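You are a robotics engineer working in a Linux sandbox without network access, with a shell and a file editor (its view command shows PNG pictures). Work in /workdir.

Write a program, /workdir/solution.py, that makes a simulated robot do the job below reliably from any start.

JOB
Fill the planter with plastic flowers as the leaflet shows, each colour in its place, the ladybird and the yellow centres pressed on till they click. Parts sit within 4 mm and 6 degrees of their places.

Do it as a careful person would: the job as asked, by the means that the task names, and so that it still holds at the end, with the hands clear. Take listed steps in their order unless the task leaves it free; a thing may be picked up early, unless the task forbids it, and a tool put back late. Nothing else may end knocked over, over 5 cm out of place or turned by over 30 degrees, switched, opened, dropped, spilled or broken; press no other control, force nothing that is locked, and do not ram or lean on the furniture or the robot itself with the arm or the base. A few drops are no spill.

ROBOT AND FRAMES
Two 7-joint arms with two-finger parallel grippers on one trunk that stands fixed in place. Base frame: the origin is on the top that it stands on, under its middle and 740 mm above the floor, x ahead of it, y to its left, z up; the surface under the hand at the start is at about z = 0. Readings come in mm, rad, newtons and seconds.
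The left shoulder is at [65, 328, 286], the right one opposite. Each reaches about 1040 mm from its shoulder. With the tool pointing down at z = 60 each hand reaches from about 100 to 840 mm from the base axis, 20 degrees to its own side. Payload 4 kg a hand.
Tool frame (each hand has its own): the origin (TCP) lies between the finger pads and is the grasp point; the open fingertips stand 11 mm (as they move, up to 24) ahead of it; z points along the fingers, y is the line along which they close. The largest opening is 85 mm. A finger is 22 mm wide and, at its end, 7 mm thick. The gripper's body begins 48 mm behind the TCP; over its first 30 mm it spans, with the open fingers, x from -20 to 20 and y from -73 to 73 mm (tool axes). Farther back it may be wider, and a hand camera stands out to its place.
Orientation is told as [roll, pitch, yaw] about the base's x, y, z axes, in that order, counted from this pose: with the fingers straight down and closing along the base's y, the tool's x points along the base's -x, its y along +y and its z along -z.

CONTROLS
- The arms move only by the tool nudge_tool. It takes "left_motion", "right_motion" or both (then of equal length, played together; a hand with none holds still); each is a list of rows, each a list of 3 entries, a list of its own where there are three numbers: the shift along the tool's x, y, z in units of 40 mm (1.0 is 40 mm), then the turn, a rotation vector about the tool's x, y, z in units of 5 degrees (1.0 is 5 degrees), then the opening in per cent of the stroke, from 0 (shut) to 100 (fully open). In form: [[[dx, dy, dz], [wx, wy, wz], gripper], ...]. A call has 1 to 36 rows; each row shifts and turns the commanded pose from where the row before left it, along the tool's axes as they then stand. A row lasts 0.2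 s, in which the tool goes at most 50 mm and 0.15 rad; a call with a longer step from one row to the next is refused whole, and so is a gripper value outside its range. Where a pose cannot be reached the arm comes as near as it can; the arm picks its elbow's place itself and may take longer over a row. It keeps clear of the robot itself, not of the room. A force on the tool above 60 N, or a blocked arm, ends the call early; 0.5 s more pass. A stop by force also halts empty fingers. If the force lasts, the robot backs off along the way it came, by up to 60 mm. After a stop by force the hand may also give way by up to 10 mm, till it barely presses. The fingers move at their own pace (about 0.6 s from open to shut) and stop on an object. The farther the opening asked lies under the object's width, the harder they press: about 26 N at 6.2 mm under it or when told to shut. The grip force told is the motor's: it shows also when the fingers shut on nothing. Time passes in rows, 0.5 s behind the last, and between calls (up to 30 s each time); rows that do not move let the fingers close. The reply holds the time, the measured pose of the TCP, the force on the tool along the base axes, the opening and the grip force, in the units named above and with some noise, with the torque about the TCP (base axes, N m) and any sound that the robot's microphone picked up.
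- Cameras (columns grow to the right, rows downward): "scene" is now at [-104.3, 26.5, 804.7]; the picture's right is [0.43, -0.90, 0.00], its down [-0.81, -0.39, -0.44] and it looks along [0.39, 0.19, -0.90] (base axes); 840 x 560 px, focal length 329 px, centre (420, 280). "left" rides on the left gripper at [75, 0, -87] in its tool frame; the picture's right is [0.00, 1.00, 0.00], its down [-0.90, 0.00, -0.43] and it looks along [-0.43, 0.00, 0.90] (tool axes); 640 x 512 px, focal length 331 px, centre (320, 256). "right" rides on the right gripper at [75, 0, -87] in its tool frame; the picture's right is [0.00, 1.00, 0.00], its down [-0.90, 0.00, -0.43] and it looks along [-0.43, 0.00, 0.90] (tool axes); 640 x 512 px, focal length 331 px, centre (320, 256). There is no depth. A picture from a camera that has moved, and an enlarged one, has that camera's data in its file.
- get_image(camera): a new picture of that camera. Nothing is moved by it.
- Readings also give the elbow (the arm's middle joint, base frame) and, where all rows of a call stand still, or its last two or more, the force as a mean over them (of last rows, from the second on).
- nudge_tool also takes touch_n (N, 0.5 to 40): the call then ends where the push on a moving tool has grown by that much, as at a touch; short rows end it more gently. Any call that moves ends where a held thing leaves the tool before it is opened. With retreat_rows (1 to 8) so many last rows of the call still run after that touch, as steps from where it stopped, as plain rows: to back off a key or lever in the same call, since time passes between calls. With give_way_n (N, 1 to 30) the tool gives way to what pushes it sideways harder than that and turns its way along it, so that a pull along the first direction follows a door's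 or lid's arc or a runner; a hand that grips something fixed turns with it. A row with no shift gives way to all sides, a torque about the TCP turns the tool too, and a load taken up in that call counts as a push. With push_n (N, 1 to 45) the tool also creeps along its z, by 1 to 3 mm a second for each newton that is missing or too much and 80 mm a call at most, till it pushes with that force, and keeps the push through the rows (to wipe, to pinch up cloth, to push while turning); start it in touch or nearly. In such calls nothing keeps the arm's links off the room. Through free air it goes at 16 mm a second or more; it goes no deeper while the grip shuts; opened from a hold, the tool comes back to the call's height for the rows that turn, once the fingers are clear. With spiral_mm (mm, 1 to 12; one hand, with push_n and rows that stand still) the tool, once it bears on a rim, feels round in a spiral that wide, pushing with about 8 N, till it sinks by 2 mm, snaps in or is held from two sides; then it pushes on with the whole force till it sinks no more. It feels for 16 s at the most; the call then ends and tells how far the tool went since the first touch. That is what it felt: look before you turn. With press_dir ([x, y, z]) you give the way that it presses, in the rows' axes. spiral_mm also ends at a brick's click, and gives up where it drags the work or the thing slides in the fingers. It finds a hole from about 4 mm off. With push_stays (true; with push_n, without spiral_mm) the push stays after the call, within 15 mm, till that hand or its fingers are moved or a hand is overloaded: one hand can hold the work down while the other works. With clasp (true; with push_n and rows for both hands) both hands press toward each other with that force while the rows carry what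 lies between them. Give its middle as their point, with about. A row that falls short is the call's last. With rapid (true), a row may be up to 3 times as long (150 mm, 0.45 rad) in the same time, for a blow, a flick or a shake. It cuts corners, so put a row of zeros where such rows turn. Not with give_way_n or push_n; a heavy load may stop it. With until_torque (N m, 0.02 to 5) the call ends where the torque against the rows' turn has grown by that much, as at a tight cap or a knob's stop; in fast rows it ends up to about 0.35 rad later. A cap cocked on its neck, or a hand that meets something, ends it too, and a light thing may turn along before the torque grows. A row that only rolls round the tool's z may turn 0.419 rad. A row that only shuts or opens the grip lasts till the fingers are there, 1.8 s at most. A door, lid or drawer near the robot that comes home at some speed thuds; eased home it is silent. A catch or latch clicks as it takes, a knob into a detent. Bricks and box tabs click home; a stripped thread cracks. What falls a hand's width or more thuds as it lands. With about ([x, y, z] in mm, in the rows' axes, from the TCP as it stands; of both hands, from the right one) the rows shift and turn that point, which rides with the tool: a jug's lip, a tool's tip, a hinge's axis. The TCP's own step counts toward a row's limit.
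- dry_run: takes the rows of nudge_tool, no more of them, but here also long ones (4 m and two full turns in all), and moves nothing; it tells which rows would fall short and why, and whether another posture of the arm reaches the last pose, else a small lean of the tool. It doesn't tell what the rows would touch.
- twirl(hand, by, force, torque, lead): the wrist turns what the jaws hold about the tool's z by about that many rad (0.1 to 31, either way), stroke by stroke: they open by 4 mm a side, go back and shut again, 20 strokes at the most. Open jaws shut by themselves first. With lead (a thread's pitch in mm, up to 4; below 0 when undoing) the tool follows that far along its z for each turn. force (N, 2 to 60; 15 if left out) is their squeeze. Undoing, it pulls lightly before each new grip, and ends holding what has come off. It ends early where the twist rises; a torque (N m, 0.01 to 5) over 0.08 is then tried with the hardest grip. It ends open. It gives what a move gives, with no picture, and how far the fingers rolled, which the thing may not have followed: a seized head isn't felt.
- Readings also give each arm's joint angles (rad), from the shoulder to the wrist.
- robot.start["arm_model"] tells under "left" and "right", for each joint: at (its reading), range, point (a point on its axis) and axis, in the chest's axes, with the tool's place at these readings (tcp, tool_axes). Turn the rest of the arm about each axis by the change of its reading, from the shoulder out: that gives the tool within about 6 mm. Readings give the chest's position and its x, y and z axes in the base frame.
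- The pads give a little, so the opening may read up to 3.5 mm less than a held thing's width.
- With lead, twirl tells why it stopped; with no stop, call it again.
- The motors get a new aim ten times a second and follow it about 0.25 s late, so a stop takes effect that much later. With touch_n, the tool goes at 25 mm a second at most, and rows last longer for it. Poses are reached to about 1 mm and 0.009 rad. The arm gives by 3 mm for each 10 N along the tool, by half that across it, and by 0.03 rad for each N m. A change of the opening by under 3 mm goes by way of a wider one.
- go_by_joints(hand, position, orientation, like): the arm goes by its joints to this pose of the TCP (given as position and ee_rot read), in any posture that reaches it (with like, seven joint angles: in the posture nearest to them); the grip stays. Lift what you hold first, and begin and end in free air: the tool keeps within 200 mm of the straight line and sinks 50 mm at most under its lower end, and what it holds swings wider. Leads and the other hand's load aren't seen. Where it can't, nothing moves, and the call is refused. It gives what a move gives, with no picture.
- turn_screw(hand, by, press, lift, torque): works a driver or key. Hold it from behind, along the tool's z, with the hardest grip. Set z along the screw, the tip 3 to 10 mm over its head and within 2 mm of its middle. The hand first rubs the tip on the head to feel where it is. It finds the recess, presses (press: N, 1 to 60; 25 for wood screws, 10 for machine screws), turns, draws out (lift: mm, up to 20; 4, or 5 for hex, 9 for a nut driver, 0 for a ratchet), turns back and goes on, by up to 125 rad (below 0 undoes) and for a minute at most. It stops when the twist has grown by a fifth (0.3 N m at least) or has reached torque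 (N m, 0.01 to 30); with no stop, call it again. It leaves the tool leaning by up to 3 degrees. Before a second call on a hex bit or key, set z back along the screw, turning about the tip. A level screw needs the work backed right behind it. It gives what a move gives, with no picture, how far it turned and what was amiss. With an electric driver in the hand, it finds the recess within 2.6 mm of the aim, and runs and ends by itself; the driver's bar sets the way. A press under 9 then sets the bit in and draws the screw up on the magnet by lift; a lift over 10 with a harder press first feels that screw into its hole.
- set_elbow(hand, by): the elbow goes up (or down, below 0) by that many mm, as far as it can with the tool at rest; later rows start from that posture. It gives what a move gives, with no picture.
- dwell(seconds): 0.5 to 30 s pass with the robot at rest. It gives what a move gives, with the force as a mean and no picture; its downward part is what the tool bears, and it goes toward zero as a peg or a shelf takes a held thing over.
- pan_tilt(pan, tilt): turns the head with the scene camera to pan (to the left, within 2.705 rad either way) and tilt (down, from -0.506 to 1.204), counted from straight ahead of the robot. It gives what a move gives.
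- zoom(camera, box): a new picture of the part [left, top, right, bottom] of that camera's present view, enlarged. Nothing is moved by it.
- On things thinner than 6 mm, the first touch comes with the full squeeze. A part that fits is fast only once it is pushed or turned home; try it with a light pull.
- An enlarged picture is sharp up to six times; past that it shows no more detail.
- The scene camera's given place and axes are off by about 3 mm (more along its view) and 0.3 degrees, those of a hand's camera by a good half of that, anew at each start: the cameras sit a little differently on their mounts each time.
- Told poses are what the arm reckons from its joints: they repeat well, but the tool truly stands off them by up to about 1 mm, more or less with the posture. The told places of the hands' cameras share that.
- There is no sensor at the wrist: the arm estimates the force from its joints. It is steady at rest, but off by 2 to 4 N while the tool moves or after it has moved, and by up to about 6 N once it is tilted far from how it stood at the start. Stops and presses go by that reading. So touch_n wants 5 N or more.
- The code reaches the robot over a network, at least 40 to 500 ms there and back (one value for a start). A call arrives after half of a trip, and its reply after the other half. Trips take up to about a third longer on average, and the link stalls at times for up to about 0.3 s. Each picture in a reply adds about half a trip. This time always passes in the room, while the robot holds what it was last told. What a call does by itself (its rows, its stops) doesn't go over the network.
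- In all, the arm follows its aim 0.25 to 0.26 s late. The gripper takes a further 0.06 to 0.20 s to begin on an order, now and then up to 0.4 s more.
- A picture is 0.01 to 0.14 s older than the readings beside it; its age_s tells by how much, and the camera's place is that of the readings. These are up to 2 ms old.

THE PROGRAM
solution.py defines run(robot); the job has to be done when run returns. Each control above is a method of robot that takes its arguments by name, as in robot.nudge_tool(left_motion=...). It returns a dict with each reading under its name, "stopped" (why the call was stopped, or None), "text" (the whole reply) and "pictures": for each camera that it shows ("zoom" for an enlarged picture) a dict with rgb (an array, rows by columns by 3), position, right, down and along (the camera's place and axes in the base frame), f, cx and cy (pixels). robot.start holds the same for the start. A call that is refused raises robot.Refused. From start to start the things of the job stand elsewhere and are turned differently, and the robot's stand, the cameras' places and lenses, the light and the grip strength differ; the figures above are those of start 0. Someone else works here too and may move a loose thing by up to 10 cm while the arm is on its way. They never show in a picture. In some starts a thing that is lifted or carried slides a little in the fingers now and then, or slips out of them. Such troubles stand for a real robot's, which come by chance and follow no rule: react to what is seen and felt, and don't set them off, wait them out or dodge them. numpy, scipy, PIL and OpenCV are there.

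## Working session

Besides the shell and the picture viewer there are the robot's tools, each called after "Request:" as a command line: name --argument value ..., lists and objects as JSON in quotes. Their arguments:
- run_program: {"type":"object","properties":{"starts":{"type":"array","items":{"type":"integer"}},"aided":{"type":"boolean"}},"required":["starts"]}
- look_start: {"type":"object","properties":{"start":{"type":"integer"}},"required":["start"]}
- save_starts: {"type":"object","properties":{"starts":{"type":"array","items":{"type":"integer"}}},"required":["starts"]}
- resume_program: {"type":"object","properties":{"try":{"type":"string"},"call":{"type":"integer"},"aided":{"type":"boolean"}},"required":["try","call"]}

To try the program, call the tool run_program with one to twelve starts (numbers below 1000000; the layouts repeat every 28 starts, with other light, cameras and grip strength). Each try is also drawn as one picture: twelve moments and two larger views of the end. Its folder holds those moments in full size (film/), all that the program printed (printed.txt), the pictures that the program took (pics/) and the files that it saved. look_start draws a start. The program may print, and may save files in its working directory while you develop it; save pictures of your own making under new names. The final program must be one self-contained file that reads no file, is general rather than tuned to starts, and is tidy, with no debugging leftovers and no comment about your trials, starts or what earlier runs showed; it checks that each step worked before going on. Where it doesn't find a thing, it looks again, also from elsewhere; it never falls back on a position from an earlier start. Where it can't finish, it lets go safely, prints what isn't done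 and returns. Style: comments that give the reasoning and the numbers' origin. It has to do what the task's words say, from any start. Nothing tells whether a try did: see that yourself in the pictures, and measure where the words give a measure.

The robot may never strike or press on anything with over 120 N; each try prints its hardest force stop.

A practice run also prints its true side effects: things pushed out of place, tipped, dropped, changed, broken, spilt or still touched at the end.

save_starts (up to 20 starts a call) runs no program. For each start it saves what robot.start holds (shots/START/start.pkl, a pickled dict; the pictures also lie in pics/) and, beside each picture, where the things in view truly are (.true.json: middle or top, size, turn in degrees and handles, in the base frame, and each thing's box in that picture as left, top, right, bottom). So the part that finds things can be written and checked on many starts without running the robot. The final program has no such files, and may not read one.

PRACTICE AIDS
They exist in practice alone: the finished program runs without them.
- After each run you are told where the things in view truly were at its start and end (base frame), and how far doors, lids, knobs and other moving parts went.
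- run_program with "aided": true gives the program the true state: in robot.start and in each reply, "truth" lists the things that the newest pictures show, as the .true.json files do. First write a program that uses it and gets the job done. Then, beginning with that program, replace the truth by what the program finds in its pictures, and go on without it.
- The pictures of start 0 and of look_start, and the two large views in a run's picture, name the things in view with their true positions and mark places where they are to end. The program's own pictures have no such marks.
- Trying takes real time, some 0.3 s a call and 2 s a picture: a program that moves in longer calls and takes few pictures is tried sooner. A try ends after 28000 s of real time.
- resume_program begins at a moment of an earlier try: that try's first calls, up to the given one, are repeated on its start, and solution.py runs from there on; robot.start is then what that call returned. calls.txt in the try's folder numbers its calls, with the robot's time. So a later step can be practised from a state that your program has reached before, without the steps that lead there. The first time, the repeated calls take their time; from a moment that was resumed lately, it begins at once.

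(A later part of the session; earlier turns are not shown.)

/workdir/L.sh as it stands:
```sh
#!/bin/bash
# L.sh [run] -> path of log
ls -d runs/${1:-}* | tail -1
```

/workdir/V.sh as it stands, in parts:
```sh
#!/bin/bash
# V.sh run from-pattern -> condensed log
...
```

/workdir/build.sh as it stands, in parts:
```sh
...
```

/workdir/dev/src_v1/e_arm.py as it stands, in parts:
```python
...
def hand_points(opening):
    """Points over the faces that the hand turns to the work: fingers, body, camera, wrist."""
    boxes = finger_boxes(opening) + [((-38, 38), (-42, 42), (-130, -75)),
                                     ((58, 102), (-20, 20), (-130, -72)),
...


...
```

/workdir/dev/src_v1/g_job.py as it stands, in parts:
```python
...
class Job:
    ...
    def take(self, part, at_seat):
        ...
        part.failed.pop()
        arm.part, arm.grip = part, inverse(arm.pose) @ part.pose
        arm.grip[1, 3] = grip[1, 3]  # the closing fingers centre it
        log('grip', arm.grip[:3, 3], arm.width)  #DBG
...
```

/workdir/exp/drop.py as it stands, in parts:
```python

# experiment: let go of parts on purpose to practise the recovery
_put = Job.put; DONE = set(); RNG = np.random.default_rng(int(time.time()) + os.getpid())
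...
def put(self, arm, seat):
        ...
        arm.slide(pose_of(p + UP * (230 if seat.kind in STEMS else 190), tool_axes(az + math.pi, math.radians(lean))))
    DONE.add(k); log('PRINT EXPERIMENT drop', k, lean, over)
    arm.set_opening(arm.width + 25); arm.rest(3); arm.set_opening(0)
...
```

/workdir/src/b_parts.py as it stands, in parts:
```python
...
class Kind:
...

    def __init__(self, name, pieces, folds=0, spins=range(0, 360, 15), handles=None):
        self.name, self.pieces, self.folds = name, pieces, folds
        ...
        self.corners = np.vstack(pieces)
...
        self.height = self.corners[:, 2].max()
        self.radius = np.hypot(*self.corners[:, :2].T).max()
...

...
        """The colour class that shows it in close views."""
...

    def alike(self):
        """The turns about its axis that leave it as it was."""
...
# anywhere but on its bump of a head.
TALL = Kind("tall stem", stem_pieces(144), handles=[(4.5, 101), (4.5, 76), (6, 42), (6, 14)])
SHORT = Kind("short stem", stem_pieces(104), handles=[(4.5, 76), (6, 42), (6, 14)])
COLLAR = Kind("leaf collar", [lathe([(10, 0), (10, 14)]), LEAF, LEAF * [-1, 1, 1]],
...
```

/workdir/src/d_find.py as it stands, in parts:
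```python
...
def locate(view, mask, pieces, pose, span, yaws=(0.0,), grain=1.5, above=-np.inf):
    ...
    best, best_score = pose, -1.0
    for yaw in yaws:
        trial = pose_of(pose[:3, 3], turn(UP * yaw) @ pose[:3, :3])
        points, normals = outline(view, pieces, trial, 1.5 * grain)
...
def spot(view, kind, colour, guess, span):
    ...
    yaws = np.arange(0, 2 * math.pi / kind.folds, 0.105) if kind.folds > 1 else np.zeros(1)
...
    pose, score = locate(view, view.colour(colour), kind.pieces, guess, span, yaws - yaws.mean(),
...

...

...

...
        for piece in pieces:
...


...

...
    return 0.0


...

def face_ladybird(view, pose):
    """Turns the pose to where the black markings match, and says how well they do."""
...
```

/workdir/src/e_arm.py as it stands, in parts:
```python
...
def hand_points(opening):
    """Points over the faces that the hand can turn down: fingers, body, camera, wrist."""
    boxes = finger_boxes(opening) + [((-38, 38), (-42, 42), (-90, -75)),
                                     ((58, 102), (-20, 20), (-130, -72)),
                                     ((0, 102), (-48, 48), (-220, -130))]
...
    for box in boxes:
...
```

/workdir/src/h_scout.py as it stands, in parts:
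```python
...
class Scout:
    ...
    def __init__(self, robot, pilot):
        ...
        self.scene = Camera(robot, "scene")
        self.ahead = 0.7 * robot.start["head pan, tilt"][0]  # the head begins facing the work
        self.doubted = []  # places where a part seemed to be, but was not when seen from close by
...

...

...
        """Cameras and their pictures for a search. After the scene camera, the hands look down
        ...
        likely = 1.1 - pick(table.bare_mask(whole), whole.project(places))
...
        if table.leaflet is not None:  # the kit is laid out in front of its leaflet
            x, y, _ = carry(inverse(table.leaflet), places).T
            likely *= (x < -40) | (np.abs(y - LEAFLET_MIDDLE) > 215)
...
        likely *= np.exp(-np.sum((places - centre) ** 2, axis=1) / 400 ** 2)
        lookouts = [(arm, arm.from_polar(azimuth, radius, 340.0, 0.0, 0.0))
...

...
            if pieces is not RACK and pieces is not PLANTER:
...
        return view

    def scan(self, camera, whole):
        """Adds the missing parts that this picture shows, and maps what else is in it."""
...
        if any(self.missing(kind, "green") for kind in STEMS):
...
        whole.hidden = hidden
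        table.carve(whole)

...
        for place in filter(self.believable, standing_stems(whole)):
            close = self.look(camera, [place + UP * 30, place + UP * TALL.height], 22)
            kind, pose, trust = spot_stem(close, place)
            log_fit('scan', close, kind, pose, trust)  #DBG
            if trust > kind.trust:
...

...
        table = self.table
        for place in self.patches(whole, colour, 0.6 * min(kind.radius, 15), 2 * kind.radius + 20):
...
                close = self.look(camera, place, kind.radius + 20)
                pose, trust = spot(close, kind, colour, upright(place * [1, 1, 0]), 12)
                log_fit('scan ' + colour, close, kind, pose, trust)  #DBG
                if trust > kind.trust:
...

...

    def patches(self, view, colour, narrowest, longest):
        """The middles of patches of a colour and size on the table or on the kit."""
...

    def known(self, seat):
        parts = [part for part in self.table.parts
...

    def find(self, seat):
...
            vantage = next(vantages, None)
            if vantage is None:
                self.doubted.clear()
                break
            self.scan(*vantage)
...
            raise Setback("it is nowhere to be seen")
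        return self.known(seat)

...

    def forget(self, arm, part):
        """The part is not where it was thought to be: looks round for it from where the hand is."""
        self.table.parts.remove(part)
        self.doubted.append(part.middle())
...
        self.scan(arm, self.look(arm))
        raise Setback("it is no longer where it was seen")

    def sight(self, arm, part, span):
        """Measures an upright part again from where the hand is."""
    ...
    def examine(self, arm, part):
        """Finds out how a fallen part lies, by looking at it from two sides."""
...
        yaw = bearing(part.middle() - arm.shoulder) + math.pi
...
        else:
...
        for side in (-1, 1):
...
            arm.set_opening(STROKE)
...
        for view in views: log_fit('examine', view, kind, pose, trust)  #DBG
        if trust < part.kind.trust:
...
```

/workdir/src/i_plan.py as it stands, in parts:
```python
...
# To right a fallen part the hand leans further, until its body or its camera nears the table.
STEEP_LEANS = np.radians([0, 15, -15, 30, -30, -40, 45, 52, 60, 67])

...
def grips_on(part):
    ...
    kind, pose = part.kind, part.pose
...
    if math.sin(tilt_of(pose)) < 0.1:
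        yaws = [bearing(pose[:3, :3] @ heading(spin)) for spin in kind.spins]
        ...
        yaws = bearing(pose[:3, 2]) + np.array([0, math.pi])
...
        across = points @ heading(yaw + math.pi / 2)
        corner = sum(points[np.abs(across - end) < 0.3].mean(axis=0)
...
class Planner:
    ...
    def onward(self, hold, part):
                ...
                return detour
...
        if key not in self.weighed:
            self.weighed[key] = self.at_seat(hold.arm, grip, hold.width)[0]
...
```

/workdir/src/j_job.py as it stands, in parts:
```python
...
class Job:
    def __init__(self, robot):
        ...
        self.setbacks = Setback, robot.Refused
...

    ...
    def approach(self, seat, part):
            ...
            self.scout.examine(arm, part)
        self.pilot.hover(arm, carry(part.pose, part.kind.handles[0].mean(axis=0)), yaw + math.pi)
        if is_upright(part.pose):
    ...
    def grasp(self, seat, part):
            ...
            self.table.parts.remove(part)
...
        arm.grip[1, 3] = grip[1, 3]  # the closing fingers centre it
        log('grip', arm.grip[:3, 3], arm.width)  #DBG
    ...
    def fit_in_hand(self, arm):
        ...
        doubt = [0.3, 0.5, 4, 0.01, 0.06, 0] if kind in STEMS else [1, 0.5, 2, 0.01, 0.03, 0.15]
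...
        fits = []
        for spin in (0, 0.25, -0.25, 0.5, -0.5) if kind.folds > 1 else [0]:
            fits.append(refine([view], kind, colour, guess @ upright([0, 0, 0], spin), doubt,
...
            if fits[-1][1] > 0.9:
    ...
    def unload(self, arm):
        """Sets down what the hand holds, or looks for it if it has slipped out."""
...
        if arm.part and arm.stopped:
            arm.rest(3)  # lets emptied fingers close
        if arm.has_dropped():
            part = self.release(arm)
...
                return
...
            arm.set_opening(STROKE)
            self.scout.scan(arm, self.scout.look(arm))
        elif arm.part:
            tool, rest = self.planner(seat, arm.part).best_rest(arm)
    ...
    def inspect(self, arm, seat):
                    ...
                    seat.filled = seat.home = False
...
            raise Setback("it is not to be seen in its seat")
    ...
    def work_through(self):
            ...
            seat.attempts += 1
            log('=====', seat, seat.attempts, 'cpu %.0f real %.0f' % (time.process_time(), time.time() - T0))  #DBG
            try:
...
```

```bash
cd /workdir && python3 - <<'EOF'
exec(open('dev/sub.py').read())
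between('src/d_find.py','def spot_fallen','def face_ladybird','''class Stencil:
    """Slides a part's silhouette over a coarse copy of a colour mask, near a guessed place.
    What is hidden counts neither for nor against a match."""

    def __init__(self, view, mask, kind, guess):
        self.view, self.kind = view, kind
        self.cell = max(kind.size * view.scale(guess) / 24, 1.0)
        self.votes = cv2.resize(2.0 * mask - (view.hidden == 0), None, fx=1 / self.cell,
                                fy=1 / self.cell, interpolation=cv2.INTER_AREA).astype(np.float32)
        cells = np.indices(self.votes.shape)[::-1].transpose(1, 2, 0)
        self.far = np.linalg.norm(cells - view.project(guess) / self.cell, axis=2) > 24

    def match(self, pose):
        """The best score for the part turned as in this pose, and the pixel of its middle."""
        pieces = [self.view.project(carry(pose, piece)) / self.cell for piece in self.kind.pieces]
        corner = np.vstack(pieces).min(axis=0)
        stencil = np.zeros((np.ptp(np.vstack(pieces), axis=0)[::-1] + 2).astype(int), np.float32)
        for piece in pieces:
            cv2.fillConvexPoly(stencil, cv2.convexHull(np.int32((piece - corner) * 8)), 1, shift=3)
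        anchor = self.view.project(self.kind.middle(pose)) / self.cell - corner
        scores = cv2.filter2D(self.votes, -1, stencil, anchor=tuple(int(a) for a in anchor),
                              borderType=cv2.BORDER_CONSTANT)
        _, score, _, place = cv2.minMaxLoc(scores - 1e6 * self.far)
        return score, (place + anchor % 1 + 0.5) * self.cell - 0.5


def way_up(view, kind, pose):
    """Evidence (-1 to 1) for this way up, from what an outline does not tell: a cap has a dark
    bore underneath, and a head has creases on top."""
    def brightness(points):
        return np.median(pick(view.rgb.sum(axis=2), view.project(carry(pose, points))))

    if kind in SNAPS and pose[2, 2] < -0.7:
        bore, face = lathe([(1.5, 0), (2.5, 0)]), lathe([(6, 0), (7.5, 0)])
        return 1.0 if brightness(bore) < 0.75 * brightness(face) else -1.0
    return 0.0


def spot_fallen(views, kind, colour, guess, floor):
    """Looks for a part that may lie any way up, near this point. All the ways are ranked by
    their silhouettes, and the best are fitted. `floor` tells the height under a point."""
    tint = "greenish" if kind in STEMS else colour
    masks = [view.colour(tint) for view in views]
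    stencils = [Stencil(view, mask, kind, guess) for view, mask in zip(views, masks)]

    def placed(axes, middle):
        pose = kind.resting(axes, np.array([*middle[:2], floor(middle)]))
        scores, pixels = zip(*(stencil.match(pose) for stencil in stencils))
        levels = np.arange(170.0) if len(views) > 1 else kind.middle(pose)[2:]
        rays = [view.on_level(pixel, levels[:, None]) for view, pixel in zip(views, pixels)]
        crossing = np.linalg.norm(rays[0] - rays[-1], axis=1).argmin()
        return sum(scores), axes, np.mean(rays, axis=0)[crossing]

    def overlap(pose):
        shares = []
        for view, mask in zip(views, masks):
            area = view.cover(kind.pieces, pose)
            near = mask & view.cover(kind.pieces, pose, 10)
            either = max(np.count_nonzero(area & (view.hidden == 0) | near), 0.7 * area.sum(), 1)
            shares.append(np.count_nonzero(area & mask) / either)
        return (max(shares) + np.mean(shares)) / 2

    def rate(pose, share, penalty):
        penalty -= 0.2 * np.mean([way_up(view, kind, pose) for view in views])
        results.append((share + overlap(pose) - penalty, pose, share))

    rolls = np.arange(0, 2 * math.pi / kind.folds - 0.1, 0.31) if kind.folds > 1 else [0.0]
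    results = []
    for tilt in np.radians([0, 50, 70, 90, 110, 130] if kind in STEMS else [0, 35, 90, 145, 180]):
        yaws = np.arange(0, 6.2, 0.07 if kind in STEMS else 0.35) if math.sin(tilt) > 0.1 else [0.0]
        ranked = sorted((placed(turn(UP * yaw) @ turn([0, tilt, 0]) @ turn(UP * roll), guess)
                         for yaw in yaws for roll in rolls), key=lambda way: -way[0])
        reverse = [way for way in ranked if way[1][:, 2] @ ranked[0][1][:, 2] < -0.5]
        for _, axes, middle in ranked[:1] + reverse[:1]:
            score, _, middle = placed(axes, middle)
            if score <= 0:
                continue
            if abs(math.sin(2 * tilt)) < 0.1:
                rest = kind.resting(axes, np.array([*middle[:2], floor(middle)]))
                rest, _ = fit(views, kind.pieces, rest, [4, 4, 0, 0, 0, 0.2], tint, 6.0)
                rate(*refine(views, kind, colour, rest, [2, 2, 0.05, 0, 0, 0.1], reach=3.0), 0.0)
            # Lying on or against something is less likely, and has more freedom to fit.
            pose = pose_of(middle - axes[:, 2] * kind.height / 2, axes)
            pose, share = refine(views, kind, colour, pose, [4, 4, 4, 0.15, 0.15, 0.2],
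                                 reach=6.0, axes=axes, pivot=UP * kind.height / 2)
            rate(pose, share, 0.15 + min(0.06 * abs(kind.bottom(pose) - floor(middle)), 0.3))
    if not results:
        return upright(guess), 0.0
    _, pose, share = max(results, key=lambda result: result[0])
    log('   fallen', sorted([(round(r[0], 2), round(np.degrees(tilt_of(r[1]))), round(kind.bottom(r[1]))) for r in results])[::-1][:4], 'overlap %.2f' % overlap(pose))  #DBG
    return pose, share * (overlap(pose) > 0.5)


''')
sub('src/b_parts.py',("""        # Many things are nearly round, but little else fits half the outline of five petals.
        self.trust = 0.5 if folds == 5 else 0.72 if folds < 2 and self.height < 20 else TRUST
""","""        self.size = max(self.radius, self.height / 2)
        self.trust = 0.72 if self.size < 15 else TRUST  # many things are small and nearly round
"""),
("""grasped: the only points that
    the fingers may close on.\"\"\"""","""handles: the rings that the
    fingers may close on, the first of them if it stands upright.\"\"\""""),
("grasped=None):","handles=None):"),
("self.grasped = self.corners if grasped is None else grasped","self.handles = [lathe([ring]) for ring in handles] if handles else [self.corners]"),
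("grasped=lathe([(4.5, 101)])","handles=[(4.5, 101), (4.5, 76), (6, 42), (6, 14)]"),
("grasped=lathe([(4.5, 76)])","handles=[(4.5, 76), (6, 42), (6, 14)]"))
sub('src/i_plan.py',("""    points = carry(pose, kind.grasped)
""","""    handles = [carry(pose, handle) for handle in kind.handles[:1 if is_upright(pose) else None]]
"""),("    for yaw in yaws:\n        across","    for points, yaw in itertools.product(handles, yaws):\n        across"),
("""        key = hold.arm, tuple(grip[:3, 0 if part.kind.folds else 2:3].round(2).ravel())
""","""        key = (hold.arm, round(norm(grip[:3, 3]) / 5),
               *grip[:3, 0 if part.kind.folds else 2:3].round(2).ravel())
"""),("45, 52, 60, 68, 75]","45, 52, 60, 67]"))
sub('src/e_arm.py',("((-38, 38), (-42, 42), (-130, -75)),","((-38, 38), (-42, 42), (-90, -75)),"),
("faces = [lathe([(48, z) for z in range(-360, -129, 23)], sides=20)]","faces = [lathe([(48, z) for z in range(-360, -129, 23)], sides=20),\n             lathe([(57, -130), (57, -110), (57, -90), (48, -90)], sides=48)]"))
sub('src/j_job.py',("part.kind.grasped.mean(axis=0)","part.kind.handles[0].mean(axis=0)"),
("""                               reach=6.0, axes=axes, pivot=UP * kind.grasped[:, 2].mean()))""","""                               reach=6.0, axes=axes, pivot=UP * held_at))"""),
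("""        fits = []
        for spin""","""        held_at = np.clip(carry(inverse(self.first_grip), UP * 15)[2], 0, kind.height)
        fits = []
        for spin"""),
("                    self.scout.lost = Part(kind, seat.colour, goal)","                    self.scout.lose(Part(kind, seat.colour, goal))"))
between('src/j_job.py',"            self.scout.lost = self.release(arm)","        elif arm.part:",'''            part = self.release(arm)
            log('DROPPED', pp(part.pose))  #DBG
            if apart(part.pose, self.table.planter @ seat.place) < 4:
                seat.filled = True  # most likely, and it is inspected next
                return
            self.scout.lose(part)
            self.pilot.hover(arm, part.middle() * [1, 1, 0], yaw_of(arm.pose) + math.pi, 300)
            arm.set_opening(STROKE)
            self.scout.scan(arm, self.scout.look(arm))
''')
sub('src/j_job.py',("""            seat = next((seat for seat in self.table.seats if not seat.filled), self.table.seats[0])
""",""),("""        if arm.part and arm.stopped:
""","""        seat = self.bound_for
        if arm.part and arm.stopped:
"""),("        self.first_grip = self.first_fit = self.first_width = None","        self.bound_for = self.first_grip = self.first_fit = self.first_width = None"),
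("        arm.part, arm.grip = part, inverse(arm.pose) @ part.pose\n","        arm.part, arm.grip, self.bound_for = part, inverse(arm.pose) @ part.pose, seat\n"))
# scout
sub('src/h_scout.py',("        self.lost = None  # a part that fell, with its pose as it left the fingers","        self.lost = {}  # for each sort and colour of which a part went astray, where that was"),
("    def vantages(self):","    def vantages(self, centre=None):"),
("""        centre = 300 * heading(self.ahead)
        if table.leaflet""","""        kit = 300 * heading(self.ahead)
        if table.leaflet"""),
("""            centre = carry(table.leaflet, [-320, LEAFLET_MIDDLE, 0])
        centre = self.lost.middle() if self.lost else centre
""","""            kit = carry(table.leaflet, [-320, LEAFLET_MIDDLE, 0])
        centre = kit if centre is None else centre
"""))
between('src/h_scout.py','    def scan(self','    def patches','''    def hide_known(self, view, but=()):
        """Blanks out the parts that are accounted for."""
        for pieces, pose in self.table.bodies(but):
            if pieces is not RACK and pieces is not PLANTER:
                view.hidden = view.hidden | view.cover(pieces, pose, 4)
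        return view

    def scan(self, camera, whole):
        """Adds the missing parts that this picture shows, and maps what else is in it."""
        table, hidden = self.table, whole.hidden
        whole.hidden = hidden | whole.cover(LEAFLET, table.leaflet)
        if any(self.missing(kind, "green") for kind in STEMS):
            self.scan_for_stems(camera, self.hide_known(whole))
        for sort in dict.fromkeys((seat.kind, seat.colour) for seat in table.seats):
            if self.missing(*sort) and sort in self.lost:
                self.scan_for_lost(camera, self.hide_known(whole), *sort)
            if self.missing(*sort) and sort[0] not in STEMS:
                self.scan_for_upright(camera, self.hide_known(whole), *sort)
        whole.hidden = hidden
        table.carve(whole)

    def scan_for_stems(self, camera, whole):
        for place in filter(self.believable, standing_stems(whole)):
            close = self.look(camera, [place + UP * 30, place + UP * TALL.height], 22)
            kind, pose, trust = spot_stem(close, place)
            log_fit('scan', close, kind, pose, trust)  #DBG
            if trust > kind.trust:
                self.table.enter(Part(kind, "green", pose))

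    def scan_for_upright(self, camera, whole, kind, colour):
        table = self.table
        for place in self.patches(whole, colour, 0.6 * min(kind.radius, 15), 2 * kind.radius + 20):
            if not table.floor(place) and all(norm(p.middle() - place) > 15 for p in table.parts):
                close = self.look(camera, place, kind.radius + 20)
                pose, trust = spot(close, kind, colour, upright(place * [1, 1, 0]), 12)
                log_fit('scan ' + colour, close, kind, pose, trust)  #DBG
                if trust > kind.trust:
                    table.enter(Part(kind, colour, pose, fallen=(kind, colour) in self.lost))

    def scan_for_lost(self, camera, whole, kind, colour):
        places = self.patches(whole, kind.tint(colour), 20 if colour == "white" else 4,
                              2.6 * kind.size + 20)
        for place in sorted(places, key=lambda p: norm(p - self.lost[kind, colour]))[:4]:
            close = self.hide_known(self.look(camera, place, 1.6 * kind.size + 15))
            pose, trust = spot_fallen([close], kind, colour, place, self.table.floor)
            log_fit('scan lost', close, kind, pose, trust)  #DBG
            if trust > kind.trust:
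                return self.table.enter(Part(kind, colour, pose, fallen=True))

''')
between('src/h_scout.py','    def scan_for_lost(self, camera, whole):','    def known','')
between('src/h_scout.py','    def find(self','    def sight','''    def find(self, seat):
        """A part for the seat. One that has gone astray is sought first, since it may lie in
        the way of what is still to be built."""
        sort = seat.kind, seat.colour
        vantages = self.vantages(self.lost.get(sort))
        while not self.known(seat) or (sort in self.lost and self.missing(*sort)):
            vantage = next(vantages, None)
            if vantage is None:
                self.doubted.clear()
                break
            self.scan(*vantage)
        if not self.known(seat):
            self.lost.setdefault(sort, self.table.planter[:3, 3])
            raise Setback("it is nowhere to be seen")
        return self.known(seat)

    def lose(self, part):
        self.lost[part.kind, part.colour] = part.middle()

    def forget(self, arm, part):
        """The part is not where it was thought to be: looks round for it from where the hand is."""
        self.table.parts.remove(part)
        self.doubted.append(part.middle())
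        self.lose(part)
        self.scan(arm, self.look(arm))
        raise Setback("it is no longer where it was seen")

''')
between('src/h_scout.py','        kind, views, rays = part.kind','        for view in views: log_fit','''        kind, views = part.kind, []
        yaw = bearing(part.middle() - arm.shoulder) + math.pi
        if apart(part.pose, self.table.planter) < 200:  # across the row, the stems hide least
            across = heading(yaw_of(self.table.planter) + math.pi / 2)
        else:
            across = heading(yaw + math.pi / 2)
        for side in (-1, 1):
            self.pilot.hover(arm, part.middle() + 45 * heading(yaw) + side * 70 * across, yaw,
                             100 + kind.size)
            arm.set_opening(STROKE)
            views.append(self.hide_known(self.look(arm, part.middle(), kind.size + 40), [part]))
        pose, trust = spot_fallen(views, kind, part.colour, part.middle(), self.table.floor)
''')
sub('src/b_parts.py',("    def alike(self):","""    def tint(self, colour):
        \"\"\"The colour class that shows it in close views.\"\"\"
        return "greenish" if self in STEMS else colour

    def alike(self):"""))
sub('src/d_find.py',('tint = "greenish" if kind in STEMS else colour','tint = kind.tint(colour)'),('colour = "greenish" if kind in STEMS else colour','colour = kind.tint(colour)'),
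("""        self.far = np.linalg.norm(cells - view.project(guess) / self.cell, axis=2) > 24
""","""        away = np.linalg.norm(cells * self.cell - view.project(guess), axis=2) / view.scale(guess)
        self.far = away > max(kind.size, 40)
"""),("self.cell = max(kind.size * view.scale(guess) / 24, 1.0)","self.cell = max((0.6 + kind.size / 30) * view.scale(guess), 1.0)"))
EOF
grep -n 'lost\|grasped' src/*.py | grep -v '^src/h_'; ./build.sh; cat dev/t7.py
```

```text
exec(open('/workdir/dev/vt.py').read())
class R: pass
K={'flower head':HEAD,'leaf collar':COLLAR,'flower centre':CENTRE,'tall stem':TALL,'short stem':SHORT,'ladybird':LADYBIRD}
def world(s):
    r=R(); r.start=pickle.load(open(f'/workdir/shots/{s}/start.pkl','rb'))
    arms=[Arm(r,'left'),Arm(r,'right')]; t=Table(arms); t.ceiling[:]=0
    for a in arms: a.calibrated=True
    seen={}
    for cam in ('scene','left','right'):
        T=json.load(open(f'/workdir/shots/{s}/pics/000_{cam}.true.json'))
        for x in T.get('things',T): seen[x['name'],tuple(x['centre'])]=x
    for x in seen.values():
        pose=upright([*x['centre'][:2],0],np.radians(x['yaw']))
        if x['name']=='marbled planter': t.planter=pose
        elif x['name'] in K:
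            k=K[x['name']]; t.enter(Part(k,'x',shifted(pose,UP*6*(k in STEMS))))
    t.edge=np.array([[[-100,-1000]],[[720,-1000]],[[720,1000]],[[-100,1000]]],np.float32)
    t.seats=seats_in_order(HEAD_COLOURS)
    return arms,t
if __name__=='__main__':
  for s in range(28):
    arms,t=world(s); out=[]
    for p in t.parts:
        seat=[q for q in t.seats if q.kind is p.kind][0]
        d=min(norm((a.shoulder-p.middle())[:2]) for a in arms); m=norm(p.middle()[:2])
        if d<170 or m<170:
            h,c=Planner(arms,t,seat,p).best_hold(p); out.append('%s %s d%.0f %s'%(p.kind.name[-6:],p.middle()[:2].round(),d,'NONE' if h is None else '%.0f'%c))
    t.parts=[]; cs=[]
    for seat in t.seats:
        p=Part(seat.kind,'x',t.planter@seat.place); pl=Planner(arms,t,seat,p)
        gs=list(grips_on(p)); gs=gs if seat.kind.folds else gs[:len(LEANS)]
        if seat.kind is HEAD: gs=gs[:2*len(LEANS)]
        best=np.inf
        for tool,w in gs:
            if best>12*lean_of(tool): best=min([best]+[pl.at_seat(a,inverse(tool)@p.pose,w)[0] for a in arms])
        cs.append(best); seat.filled=True
    print(s,'; '.join(out),'| seats',' '.join('%.0f'%c for c in cs),flush=True)
```

```bash
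cd /workdir && cat > exp/tumble.py <<'EOF'

# experiment: let go of parts on purpose to practise the recovery; nothing is built
_put = Job.put; DONE = set(); RNG = np.random.default_rng(int(time.time()) + os.getpid())
def put(self, arm, seat):
    if seat in DONE:
        if seat.kind in STEMS: return _put(self, arm, seat)
        log('PRINT EXPERIMENT recovered', seat, seat.attempts); seat.checked = True
        return False
    pl = self.planner(seat, arm.part); DONE.add(seat)
    if seat.kind in STEMS:
        arm.move(shifted(arm.aim, [*RNG.normal(0, 8, 2), RNG.uniform(0, 120)])); lean = 0
    else:
        lean = 92
        p = max(pl.free_places(arm)[:8], key=lambda p: -abs(norm((p - arm.shoulder)[:2]) - 600) - abs(p[0] - 400))
        az = bearing(p - arm.shoulder)
        self.pilot.travel(arm, pose_of(p + UP * 230, tool_axes(az + math.pi, 0)))
        arm.slide(pose_of(p + UP * 160, tool_axes(az + math.pi, math.radians(lean + 10 * (seat.kind is HEAD)))))
    log('PRINT EXPERIMENT drop', seat)
    arm.set_opening(arm.width + 25); arm.rest(3); arm.set_opening(0)
    if lean > 50: arm.slide(pose_of(p + UP * 230, tool_axes(az + math.pi, 0)))
    raise Setback('experiment')
Job.put = put
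def run(robot):
    job = Job(robot); job.prepare()
    order = ORDERS[int(robot.start['head pan, tilt'][0] * 1000) % 2]
    for k in order:
        seat = job.table.seats[k]
        while not seat.checked and seat.attempts < 8:
            seat.attempts += 1; log('=====', seat, seat.attempts, 'cpu %.0f real %.0f' % (time.process_time(), time.time() - T0))
            try: job.attempt(seat)
            except job.setbacks as e: print(seat, e)
            except Exception: log(traceback.format_exc()); print('CRASH'); return
    job.finish()
ORDERS = [[9, 11, 13, 1, 3, 4, 5]] * 2
EOF
./build.sh exp/tumble.py; (timeout 560 python3 dev/t7.py > dev/t7.out 2>&1; cut -c1-200 dev/t7.out)
```

```text
0 centre [ 94. -72.] d260 0 | seats 0 0 0 0 0 0 5 5 5 1 1 2 1 0 0 0 0 0 0
1 collar [188. 388.] d141 6 | seats 0 0 0 0 0 0 5 5 5 2 1 2 1 0 0 0 0 0 0
2 head [141.  21.] d319 0; head [175. 265.] d132 1; collar [227. 357.] d170 7 | seats 0 0 0 0 0 0 5 5 5 1 1 1 1 0 0 0 0 0 0
3  | seats 0 0 0 0 0 0 5 5 5 1 1 1 1 0 0 0 0 0 0
4 collar [134. 248.] d111 21; centre [ 148. -255.] d116 2; centre [  44. -248.] d83 7 | seats 0 0 0 0 0 0 5 5 5 2 1 2 1 0 0 0 0 0 0
5 collar [219. 352.] d161 6 | seats 0 0 0 0 0 0 5 5 5 2 1 2 1 0 0 0 0 0 0
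6 head [174. 422.] d147 3 | seats 0 0 0 0 0 0 5 5 5 2 1 1 1 0 0 0 0 0 0
7 head [222. 288.] d167 0; head [197. 384.] d147 2 | seats 0 0 0 0 0 0 5 5 5 2 1 1 1 0 0 0 0 0 0
8 head [194. 337.] d134 0; head [144. 200.] d155 0 | seats 0 0 0 0 0 0 5 5 5 1 1 2 1 0 0 0 0 0 0
9 centre [ 141. -236.] d124 2 | seats 0 0 0 0 0 0 5 5 5 2 1 2 1 0 0 0 0 0 0
10  | seats 0 0 0 1 0 0 17 5 5 1 1 2 1 2 1 0 0 0 0
11  | seats 0 0 0 0 0 0 5 5 5 2 1 2 1 0 0 0 0 0 0
12 head [171. 338.] d111 3 | seats 0 0 0 0 0 0 5 5 5 1 1 1 1 0 0 0 0 0 0
13 head [189. 370.] d135 1; collar [ 80. 164.] d167 6 | seats 0 0 0 0 0 0 5 5 5 2 1 1 1 0 0 0 0 0 0
14 collar [165. 329.] d105 11 | seats 0 0 0 0 0 0 5 5 5 1 1 1 1 0 0 0 0 0 0
15 head [176. 290.] d123 1 | seats 0 0 0 0 0 0 5 5 5 2 1 1 1 0 0 0 0 0 0
16 head [159. 224.] d145 0 | seats 0 0 0 0 0 0 5 5 5 1 1 1 1 0 0 0 0 0 0
17 centre [174. 342.] d115 10 | seats 0 0 2 0 0 3 5 8 11 1 1 3 2 0 0 0 0 3 2
18  | seats 0 0 0 0 0 0 5 5 5 2 1 2 1 0 0 0 0 0 0
19  | seats 0 0 0 0 0 0 5 5 5 1 1 1 1 0 0 0 0 0 0
20 collar [224. 342.] d165 7; head [146. -86.] d259 0 | seats 0 0 0 0 0 0 5 5 5 2 1 1 1 0 0 0 0 0 0
21 centre [141.   1.] d339 0 | seats 0 0 0 0 0 0 5 5 5 2 1 2 1 0 0 0 0 0 0
22 collar [136. 184.] d165 6; centre [164.  -6.] d340 0 | seats 0 0 0 0 0 0 5 5 5 2 1 1 1 0 0 0 0 0 0
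23  | seats 1 1 0 0 0 0 5 5 5 2 1 1 1 0 0 0 0 0 0
24 head [144. 231.] d130 1 | seats 0 0 0 0 0 0 5 5 5 1 1 2 1 0 0 0 0 0 0
25 head [156. 209.] d154 2; centre [  76. -230.] d101 5 | seats 0 0 0 0 0 0 5 5 5 1 1 2 1 0 0 0 0 0 0
26 head [153. 249.] d124 2 | seats 0 0 0 0 0 0 5 5 5 2 1 1 1 0 0 0 0 0 0
27 head [167. 257.] d129 1; collar [183. 336.] d123 7; centre [113.  16.] d318 1; centre [152. -63.] d283 0 | seats 0 0 0 0 0 0 5 5 5 2 1 2 1 0 0 0 0 0 0
```

Request:
run_program --starts '[7,8]' --aided true

```text
start 7: the program ran to its end; ended at 1738 s after 869 calls; force stops 0; side effects: none; picture: runs/021_start7/film.png
truly, at the start (base frame, mm): marbled planter middle [246.0, 31.0, 24.0], turned 171.0 degrees; tall stem middle [440.0, -215.0, 78.0], turned -94.0 degrees; flower head middle [221.0, 178.0, 6.0], turned 167.0 degrees; leaf collar middle [333.0, 145.0, 7.0], turned 84.0 degrees; short stem middle [435.0, -306.0, 58.0], turned -94.0 degrees; flower head middle [311.0, -163.0, 6.0], turned 78.0 degrees; tall stem middle [438.0, -261.0, 78.0], turned -94.0 degrees; flower head middle [222.0, 288.0, 6.0], turned -23.0 degrees; leaf collar middle [565.0, 173.0, 7.0], turned 13.0 degrees; short stem middle [443.0, -169.0, 58.0], turned -94.0 degrees; flower head middle [427.0, 349.0, 6.0], turned -1.0 degrees; tall stem middle [432.0, -352.0, 78.0], turned -94.0 degrees; flower head middle [197.0, 384.0, 6.0], turned 46.0 degrees; leaf collar middle [453.0, 199.0, 7.0], turned -169.0 degrees; flower centre middle [273.0, -82.0, 7.0], turned 122.0 degrees; flower centre middle [542.0, -399.0, 7.0], turned 100.0 degrees
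truly, at the end (base frame, mm): marbled planter middle [246.0, 31.0, 24.0], turned 171.0 degrees; tall stem middle [363.0, 2.0, 84.0], turned -94.0 degrees; flower head middle [434.0, 312.0, 6.0], turned 38.0 degrees; leaf collar middle [333.0, 145.0, 7.0], turned 84.0 degrees; short stem middle [435.0, -306.0, 58.0], turned -93.0 degrees; flower head middle [420.0, 118.0, 6.0], turned 77.0 degrees; tall stem middle [84.0, -103.0, 6.0], turned 91.0 degrees; flower head middle [222.0, 288.0, 6.0], turned -23.0 degrees; leaf collar middle [565.0, 173.0, 7.0], turned 13.0 degrees; short stem middle [304.0, 11.0, 64.0], turned -73.0 degrees; flower head middle [760.0, 200.0, 6.0], turned 152.0 degrees; tall stem middle [245.0, 21.0, 84.0], turned -71.0 degrees; flower head middle [197.0, 384.0, 6.0], turned 46.0 degrees; leaf collar middle [453.0, 199.0, 7.0], turned -169.0 degrees; flower centre middle [273.0, -82.0, 7.0], turned 122.0 degrees; flower centre middle [542.0, -399.0, 7.0], turned 100.0 degrees
Not done: red ladybird, green short stem of flower 4, green tall stem of flower 5, teal le

start 8: the simulator could not run this start; take another
```

```bash
cd /workdir; for s in 7 8; do grep 'PRINT\|DROPPED\|real time\|CORRECT\|SET DOWN\|DRAG\|examine \|choose\|Error' $(./L.sh "*start$s")/log.txt | grep -v '^  \.\|experiment' | sed 's/^#\([0-9]*\) \(.*\)/\2 #\1/' | cut -c1-130| uniq -w 50; echo; done
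```

```text
choose right [-116.    0.] cost 0.7
PRINT white head of flower 2 it is no longer where it was seen
examine head [ 287.82 -232.24   -0.  ] yaw -6.9 tilt 0.0 share 0.88 #41
choose left [79.  0.] cost 0.1
PRINT EXPERIMENT drop white head of flower 2
DROPPED [453.19 -59.31 206.27] yaw -64.5 tilt 0.3
examine head [ 432.06 -104.54   22.11] yaw 50.8 tilt 90.0 share 0.77 #50
DRAG right [45.  0.] [-22.5   38.97   0.  ]
PRINT white head of flower 2 the fingers could not get at it
examine head [422.68 -83.8   12.4 ] yaw 128.9 tilt 180.0 share 0.89 #52
choose right [-128.   45.] cost 114.2
SET DOWN [404.   122.2   24.32] yaw 0.0 tilt 90.0 [ 29. -30.]
examine head [392.71  95.09  12.4 ] yaw -169.8 tilt 180.0 share 0.82 #55
choose right [-122.   60.] cost 107.2
SET DOWN [404.02 122.2   24.32] yaw -0.1 tilt 90.0 [ 29. -30.]
PRINT white head of flower 2 the right arm did not arrive (stopped (right hand): the held thing left the tool; the commanded pose 
DROPPED [403.6  121.19  87.56] yaw -14.4 tilt 105.1
examine head [448.56  70.79   6.2 ] yaw 0.0 tilt 0.0 share 0.00 #59
PRINT white head of flower 2 it is no longer where it was seen
examine head [448.37  70.75  -0.  ] yaw 38.3 tilt 0.0 share 0.90 #62
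choose right [46.  0.] cost 1.1
PRINT EXPERIMENT recovered white head of flower 2 8
SET DOWN [419.98 116.01   0.06] yaw 5.5 tilt 0.2 [ 9. -0.]
choose left [15.  0.] cost 0.0
PRINT EXPERIMENT drop orange head of flower 4
DROPPED [562.08 273.64 210.4 ] yaw -25.3 tilt 28.8
examine head [750.41 208.29   6.2 ] yaw 0.0 tilt 0.0 share 0.00 #71
PRINT orange head of flower 4 it is no longer where it was seen
examine head [761.89 198.45   6.2 ] yaw 0.0 tilt 0.0 share 0.00 #74
PRINT orange head of flower 4 it is no longer where it was seen
examine head [761.42 198.05  12.4 ] yaw 151.1 tilt 180.0 share 0.86 #77
PRINT orange head of flower 4 it lies where the fingers cannot get at it
examine head [761.42 198.05   6.2 ] yaw 0.0 tilt 0.0 share 0.00 #79
PRINT orange head of flower 4 it is no longer where it was seen
examine head [761.45 197.99  12.4 ] yaw 151.4 tilt 180.0 share 0.83 #82
PRINT orange head of flower 4 it lies where the fingers cannot get at it
examine head [761.45 197.99   6.2 ] yaw 0.0 tilt 0.0 share 0.00 #84
PRINT orange head of flower 4 it is no longer where it was seen
examine head [761.57 198.84   6.2 ] yaw 0.0 tilt 0.0 share 0.00 #87
PRINT orange head of flower 4 it is no longer where it was seen
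choose right [5. 0.] cost 0.0
PRINT EXPERIMENT drop red head of flower 1
DROPPED [372.9  289.21 205.21] yaw 8.9 tilt 0.9
examine head [456.87 328.33  -0.01] yaw 37.0 tilt 0.0 share 0.85 #93
choose left [-17.   0.] cost 0.8
PRINT EXPERIMENT recovered red head of flower 1 2
SET DOWN [356.   260.02   0.07] yaw 53.0 tilt 0.2 [13.  0.]
PRINT green short stem of flower 2 the left arm did not arrive (stopped (left hand): the held thing left the tool; the commanded p
DROPPED [362.71 262.96  29.62] yaw 52.1 tilt 0.3
choose left [-55.   5.] cost 2.5
PRINT EXPERIMENT drop green short stem of flower 2
SET DOWN [180.09 -75.95   0.01] yaw 45.1 tilt 0.1 [14.  5.]
choose left [14.  0.] cost 0.1
choose left [-36.   5.] cost 2.5
PRINT EXPERIMENT drop green tall stem of flower 1
SET DOWN [180.25 -75.86   0.02] yaw 30.0 tilt 0.2 [14.  5.]
choose left [14.  0.] cost 0.1
choose right [65.  0.] cost 0.9
PRINT EXPERIMENT drop green tall stem of flower 3
DROPPED [ 430.62 -279.21  177.46] yaw -0.0 tilt 0.0
choose right [64.  0.] cost 12.1
PRINT green tall stem of flower 5 it is no longer where it was seen
examine tall stem [ 296.4  -327.12    5.99] yaw 112.3 tilt 90.0 share 1.00 #145
choose right [ 54. -40.] cost 64.8
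PRINT EXPERIMENT drop green tall stem of flower 5
DROPPED [ 304.68 -335.6   171.39] yaw 108.9 tilt 90.0
PRINT green tall stem of flower 5 it is no longer where it was seen
examine tall stem [ 306.19 -337.6     5.99] yaw 112.5 tilt 90.0 share 1.00 #175
choose right [ 57. -40.] cost 65.8
SET DOWN [  12.   -107.72    6.  ] yaw 89.8 tilt 90.0 [-48. -40.]
examine tall stem [  12.22 -104.38    5.99] yaw 1.2 tilt 90.0 share 1.00 #184
choose left [-123.   67.] cost 9.8
PRINT green tall stem of flower 5 there is no clear way
examine tall stem [  12.32 -104.49    5.99] yaw 1.2 tilt 90.0 share 1.00 #186
choose left [-123.   67.] cost 15.8
PRINT green tall stem of flower 5 there is no clear way
examine tall stem [  12.36 -104.51    5.98] yaw 1.2 tilt 90.0 share 0.99 #188
choose left [-123.   67.] cost 21.8
PRINT green tall stem of flower 5 there is no clear way
examine tall stem [  12.22 -104.57    5.99] yaw 1.3 tilt 90.0 share 0.99 #190
choose left [-123.   67.] cost 27.8
PRINT green tall stem of flower 5 there is no clear way
PRINT Not done: red ladybird, green short stem of flower 4, green tall stem of flower 5, teal leaf collar of flower 1, teal leaf c
real time 1249.760128736496

choose right [-24.   0.] cost 0.1
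PRINT EXPERIMENT drop white head of flower 2
DROPPED [467.16  53.26 207.63] yaw -47.8 tilt 0.5
examine head [455.98   9.54  12.4 ] yaw 146.2 tilt 180.0 share 0.86 #76
choose right [-118.   52.] cost 110.6
SET DOWN [467.98  58.2   24.32] yaw 0.2 tilt 90.0 [ 37. -30.]
examine head [465.38  62.23  22.11] yaw 1.8 tilt 90.0 share 0.89 #79
choose right [74. 52.] cost 59.0
SET DOWN [484.01 -43.99   0.04] yaw -24.3 tilt 0.1 [ 64. -38.]
examine head [481.75 -41.13  -0.  ] yaw 44.7 tilt 0.0 share 0.89 #82
choose right [100.   0.] cost 0.2
PRINT EXPERIMENT recovered white head of flower 2 4
SET DOWN [484. -12.   0.] yaw 61.9 tilt 0.0 [113.  -0.]
choose left [52.  0.] cost 1.1
PRINT EXPERIMENT drop orange head of flower 4
DROPPED [493.35  52.77 211.16] yaw -122.6 tilt 27.9
PRINT orange head of flower 4 there is nowhere to look at it from
PRINT orange head of flower 4 there is no clear way
PRINT red head of flower 1 there is nowhere to look at it from
PRINT green short stem of flower 2 there is nowhere to look at it from
PRINT green tall stem of flower 1 there is nowhere to look at it from
PRINT green tall stem of flower 3 there is nowhere to look at it from
PRINT green tall stem of flower 5 there is nowhere to look at it from
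PRINT Clearing the left hand: there is no clear way.
PRINT Not done: red ladybird, green short stem of flower 2, green short stem of flower 4, green tall stem of flower 1, green tall 
```

```bash
cd /workdir && ls -d runs/021*; R=$(./L.sh "*start8"); grep -B7 -A12 'EXPERIMENT drop orange' $R/log.txt | cut -c1-230; grep -B6 'held thing left' runs/021_start7/log.txt | grep -v PRINT | cut -c1-150;  ./V.sh 021_start7 '=====' | grep -v '^  \. ' | awk '/EXPERIMENT drop green tall stem of flower 3/,/#175/' | grep -v 'hold\|in hand\|planter\|^grip' | cut -c1-110 | uniq | head -70
```

```text
runs/021_start7
runs/021_start8
  . l 457.6 attempt>move [644.9, 357.2, 54.3] [-0.002, 0.0, -2.196] F [-0.2, -1.5, -1.4] w 47.6 34.2 q3 0.01  
  . l 460.1 put>travel>move [645.6, 356.8, 261.0] [-0.002, 0.0, -2.196] F [0.6, -2.6, -0.8] w 47.6 34.0 q3 0.03  
  . l 462.3 attempt>put>travel>swing [509.2, 350.2, 260.2] [-0.002, 0.0, -2.196] F [0.7, -1.5, -0.8] w 47.6 34.0 q3 0.024  
  . l 465.6 attempt>put>travel>swing [438.4, 86.6, 260.2] [-0.002, 0.002, 2.571] F [-0.9, -2.1, -0.4] w 47.6 33.6 q3 -0.035  
  . l 466.7 attempt>put>travel>swing [468.4, 68.0, 259.5] [-0.002, 0.0, 2.573] F [-1.2, -1.0, 0.6] w 47.6 33.2 q3 -0.031  
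  . l 467.4 put>travel>move [468.2, 68.4, 230.2] [-0.002, 0.002, 2.571] F [-0.9, -1.2, -1.0] w 47.6 34.4 q3 -0.033  
  . l 470.4 attempt>put [468.0, 67.9, 191.7] [0.002, 0.975, 2.572] F [-1.3, -2.0, -1.7] w 47.6 33.9 q3 -0.239  
PRINT EXPERIMENT drop orange head of flower 4
  . l 471.6 attempt>put>set_opening>rest [468.0, 67.9, 191.6] [0.002, 0.975, 2.572] F [-1.1, -1.9, -1.1] w 73.1 0.0 q3 -0.237  ['heard: thud']
  . l 472.8 attempt>put>rest [468.0, 67.9, 191.6] [0.002, 0.975, 2.572] F [-1.1, -1.7, -1.2] w 73.1 0.1 q3 -0.237  
  . l 474.1 attempt>put>set_opening>rest [468.0, 67.9, 191.6] [0.002, 0.975, 2.572] F [-1.1, -1.7, -1.2] w 0.0 25.5 q3 -0.237  
  . l 477.8 attempt>put [502.3, 45.9, 232.4] [-0.005, -0.487, 2.574] F [-0.7, -0.6, -0.6] w 0.0 25.2 q3 0.065  
PRINT orange head of flower 4 experiment
===== orange head of flower 4 2 cpu 58 real 401
  . l 478.9 unload>release>set_opening>rest [502.4, 45.9, 232.2] [-0.003, -0.487, 2.574] F [-1.3, -0.9, -0.5] w 9.9 0.0 q3 0.063  
DROPPED [493.35  52.77 211.16] yaw -122.6 tilt 27.9
PRINT orange head of flower 4 there is nowhere to look at it from
===== orange head of flower 4 3 cpu 100 real 444
PRINT orange head of flower 4 there is no clear way
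===== orange head of flower 4 4 cpu 100 real 444
SET DOWN [404.02 122.2   24.32] yaw -0.1 tilt 90.0 [ 29. -30.]
  . r 524.8 unload>travel>move [386.4, 103.2, 99.9] [0.005, 1.045, 2.382] F [0.1, 0.4, -1.9] w 46.4 20.6 q3 0.017  
  . r 526.6 attempt>unload>travel>swing [392.3, 78.2, 99.7] [-0.002, 0.695, 2.234] F [0.1, 1.9, -0.8] w 46.4 21.4 q3 0.033  
  . r 528.4 attempt>unload>travel>swing [387.7, 80.6, 100.0] [-0.002, 0.347, 2.089] F [-1.0, 0.3, 0.0] w 46.4 20.7 q3 0.016  
  . r 530.5 attempt>unload>travel>swing [386.5, 103.6, 100.2] [0.002, 0.002, 1.942] F [-0.6, 0.5, 0.7] w 46.4 21.0 q3 0.023  
  . r 539.0 attempt>unload>travel>swing [403.2, 132.1, 99.9] [0.003, 0.0, -1.702] F [-1.0, 1.0, 0.2] w 46.4 21.0 q3 -0.031  
  . r 541.4 attempt>unload>travel>swing [403.3, 128.4, 100.4] [0.003, -0.262, -1.634] F [-1.0, 1.0, 1.1] w 0.0 14.6 q3 -0.01 stopped (right hand): the
--
grip [ 0.1  -1.53 24.68] 47.6
#97 hold head [453.81 327.31  -0.66] yaw 35.8 tilt 1.3 share 0.92
  . l 1080.3 attempt>move [454.5, 326.7, 54.8] [0.003, 0.002, 2.841] F [1.2, 0.2, -0.3] w 47.6 21.3 q3 -0.009  
===== green short stem of flower 2 1 cpu 124 real 783
SET DOWN [356.   260.02   0.07] yaw 53.0 tilt 0.2 [13.  0.]
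  . l 1083.4 attempt>unload>travel>swing [362.6, 262.2, 54.3] [-0.001, 0.004, 3.126] F [0.8, -1.1, 0.2] w 0.0 15.3 q3 0.009 stopped (left hand): the h
PRINT EXPERIMENT drop green tall stem of flower 3
PRINT green tall stem of flower 3 experiment
===== green tall stem of flower 3 2 cpu 141 real 942
DROPPED [ 430.62 -279.21  177.46] yaw -0.0 tilt 0.0
#119 scan tall stem [ 432.48 -353.41    5.91] yaw 0.0 tilt 0.0 share 0.95
#120 scan short stem [ 429.3  -378.87    5.96] yaw 0.0 tilt 0.0 share 0.87
#121 scan lost head [ 417.05 -567.39    7.  ] yaw 0.0 tilt 0.0 share 0.00
#122 scan lost head [ 332.43 -563.25    7.  ] yaw 0.0 tilt 0.0 share 0.00
#123 scan lost head [ 242.28 -567.47    7.  ] yaw 0.0 tilt 0.0 share 0.00
#124 scan orange head [ 426.05 -568.89    0.  ] yaw -21.1 tilt 0.0 share 0.00
#125 scan orange head [ 338.43 -572.25    0.  ] yaw -27.1 tilt 0.0 share 0.00
#126 sight tall stem [ 432.53 -353.33    5.88] yaw 0.0 tilt 0.0 share 0.97
#127 scan lost head [ 419.43 -567.5     7.  ] yaw 0.0 tilt 0.0 share 0.00
   fallen [((0.38), 90, 0), ((0.25), 0, 0), ((0.18), 144, -2), ((0.17), 90, 0)] overlap 0.05
#128 scan lost head [ 323.55 -574.54   24.26] yaw 65.3 tilt 90.0 share 0.00
#129 scan lost head [ 242.7  -566.11    7.  ] yaw 0.0 tilt 0.0 share 0.00
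#130 scan orange head [ 423.93 -555.5     0.  ] yaw 3.0 tilt 0.0 share 0.00
#131 scan orange head [ 251.7  -557.11    0.  ] yaw -27.1 tilt 0.0 share 0.00
choose right [64.  0.] cost 12.1
#132 sight tall stem [ 432.59 -353.38    5.73] yaw 0.0 tilt 0.0 share 0.94
#135 hole  [245.74  20.75  38.4 ] yaw 0.0 tilt 0.0 share 1.00
lowered: short -0.5   [ 0.6 -0.3]
#137 placed tall stem [245.71  20.78  11.84] yaw 170.9 tilt 0.0 share 0.96
   off [ 0.43  0.05 -0.16] yaw -0.0 tilt 0.0 trust 0.96
===== green tall stem of flower 5 1 cpu 148 real 995
#138 sight tall stem [ 432.48 -353.41    5.91] yaw 0.0 tilt 0.0 share 0.00
#139 scan short stem [ 435.22 -307.19    6.  ] yaw 0.0 tilt 0.0 share 1.00
   fallen [((1.93), 90, 0), ((1.64), 97, -2), ((1.54), 88, -4), ((1.38), 90, 0)] overlap 0.93
#140 scan lost tall stem [ 296.65 -327.6     6.  ] yaw 112.2 tilt 90.0 share 1.00
#141 scan lost head [ 435.83 -207.99    7.  ] yaw 0.0 tilt 0.0 share 0.00
   fallen [((0.0), 90, 0), ((-0.15), 90, 0)] overlap 0.00
#142 scan lost head [ 414.13 -396.6    24.26] yaw 70.9 tilt 90.0 share 0.00
   fallen [((0.0), 180, 0), ((0.0), 90, 0), ((0.0), 90, 0), ((-0.15), 180, 0)] overlap 0.00
#143 scan lost head [ 376.64 -564.08   24.34] yaw -129.6 tilt 90.0 share 0.00
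   fallen [((0.0), 90, 0), ((-0.15), 90, 0)] overlap 0.00
#144 scan lost head [ 372.28 -553.52   25.1 ] yaw 140.4 tilt 90.0 share 0.00
PRINT green tall stem of flower 5 it is no longer where it was seen
===== green tall stem of flower 5 2 cpu 153 real 1012
   fallen [((1.95), 90, 0), ((1.73), 89, -1), ((1.7), 91, -1), ((1.42), 97, -12)] overlap 0.95
#145 examine tall stem [ 296.4  -327.12    5.99] yaw 112.3 tilt 90.0 share 1.00
#146 examine tall stem [ 296.4  -327.12    5.99] yaw 112.3 tilt 90.0 share 1.00
#147 scan lost head [ 473.28 -173.98    7.  ] yaw 0.0 tilt 0.0 share 0.00
#148 scan lost head [ 470.17 -225.55    7.  ] yaw 0.0 tilt 0.0 share 0.00
   fallen [((0.13), 0, 0), ((0.0), 180, 38), ((0.0), 90, 38), ((0.0), 90, 0)] overlap 0.03
#149 scan lost head [ 461.71 -299.95   -0.  ] yaw 64.3 tilt 0.0 share 0.00
   fallen [((0.0), 180, 0), ((0.0), 90, 0), ((0.0), 90, 0), ((0.0), 0, 0)] overlap 0.00
#150 scan lost head [ 503.52 -373.14    0.  ] yaw 35.5 tilt 0.0 share 0.00
#151 scan orange head [ 474.71 -369.23    0.  ] yaw -9.0 tilt 0.0 share 0.00
#152 scan orange head [ 354.05 -578.96    0.  ] yaw 33.1 tilt 0.0 share 0.00
choose right [ 54. -40.] cost 64.8
PRINT EXPERIMENT drop green tall stem of flower 5
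PRINT green tall stem of flower 5 experiment
===== green tall stem of flower 5 3 cpu 160 real 1053
DROPPED [ 304.68 -335.6   171.39] yaw 108.9 tilt 90.0
#153 scan tall stem [ 258.56 -222.61    6.  ] yaw 0.0 tilt 0.0 share 0.17
#154 scan tall stem [ 284.29 -284.54    6.06] yaw 0.0 tilt 0.0 share 0.72
#155 scan lost head [ 455.05 -219.89    7.  ] yaw 0.0 tilt 0.0 share 0.00
   fallen [((0.0), 90, 0), ((-0.15), 90, 0)] overlap 0.00
#156 scan lost head [ 453.3  -393.57   24.34] yaw -49.4 tilt 90.0 share 0.00
#157 scan lost head [ 429.78 -564.21    7.  ] yaw 0.0 tilt 0.0 share 0.00
#158 scan lost head [ 339.95 -562.77    7.  ] yaw 0.0 tilt 0.0 share 0.00
#159 scan orange head [ 347.45 -570.27    0.  ] yaw 9.0 tilt 0.0 share 0.00
#160 scan orange head [ 440.28 -574.71    0.  ] yaw 27.1 tilt 0.0 share 0.00
#161 scan orange head [ 460.69 -354.7     0.  ] yaw 27.1 tilt 0.0 share 0.00
#162 scan orange head [ 252.9  -553.56    0.  ] yaw 33.1 tilt 0.0 share 0.00
#163 sight tall stem [ 290.29 -271.04    6.06] yaw 0.0 tilt 0.0 share 0.00
#164 scan short stem [ 289.86 -267.01    5.98] yaw 0.0 tilt 0.0 share 0.22
#165 scan short stem [ 302.16 -298.05    5.98] yaw 0.0 tilt 0.0 share 0.26
#166 scan short stem [ 280.93 -241.06    5.98] yaw 0.0 tilt 0.0 share 0.17
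   fallen [((1.95), 90, 0), ((1.75), 88, -1), ((1.67), 94, -2), ((1.58), 94, -4)] overlap 0.96
```

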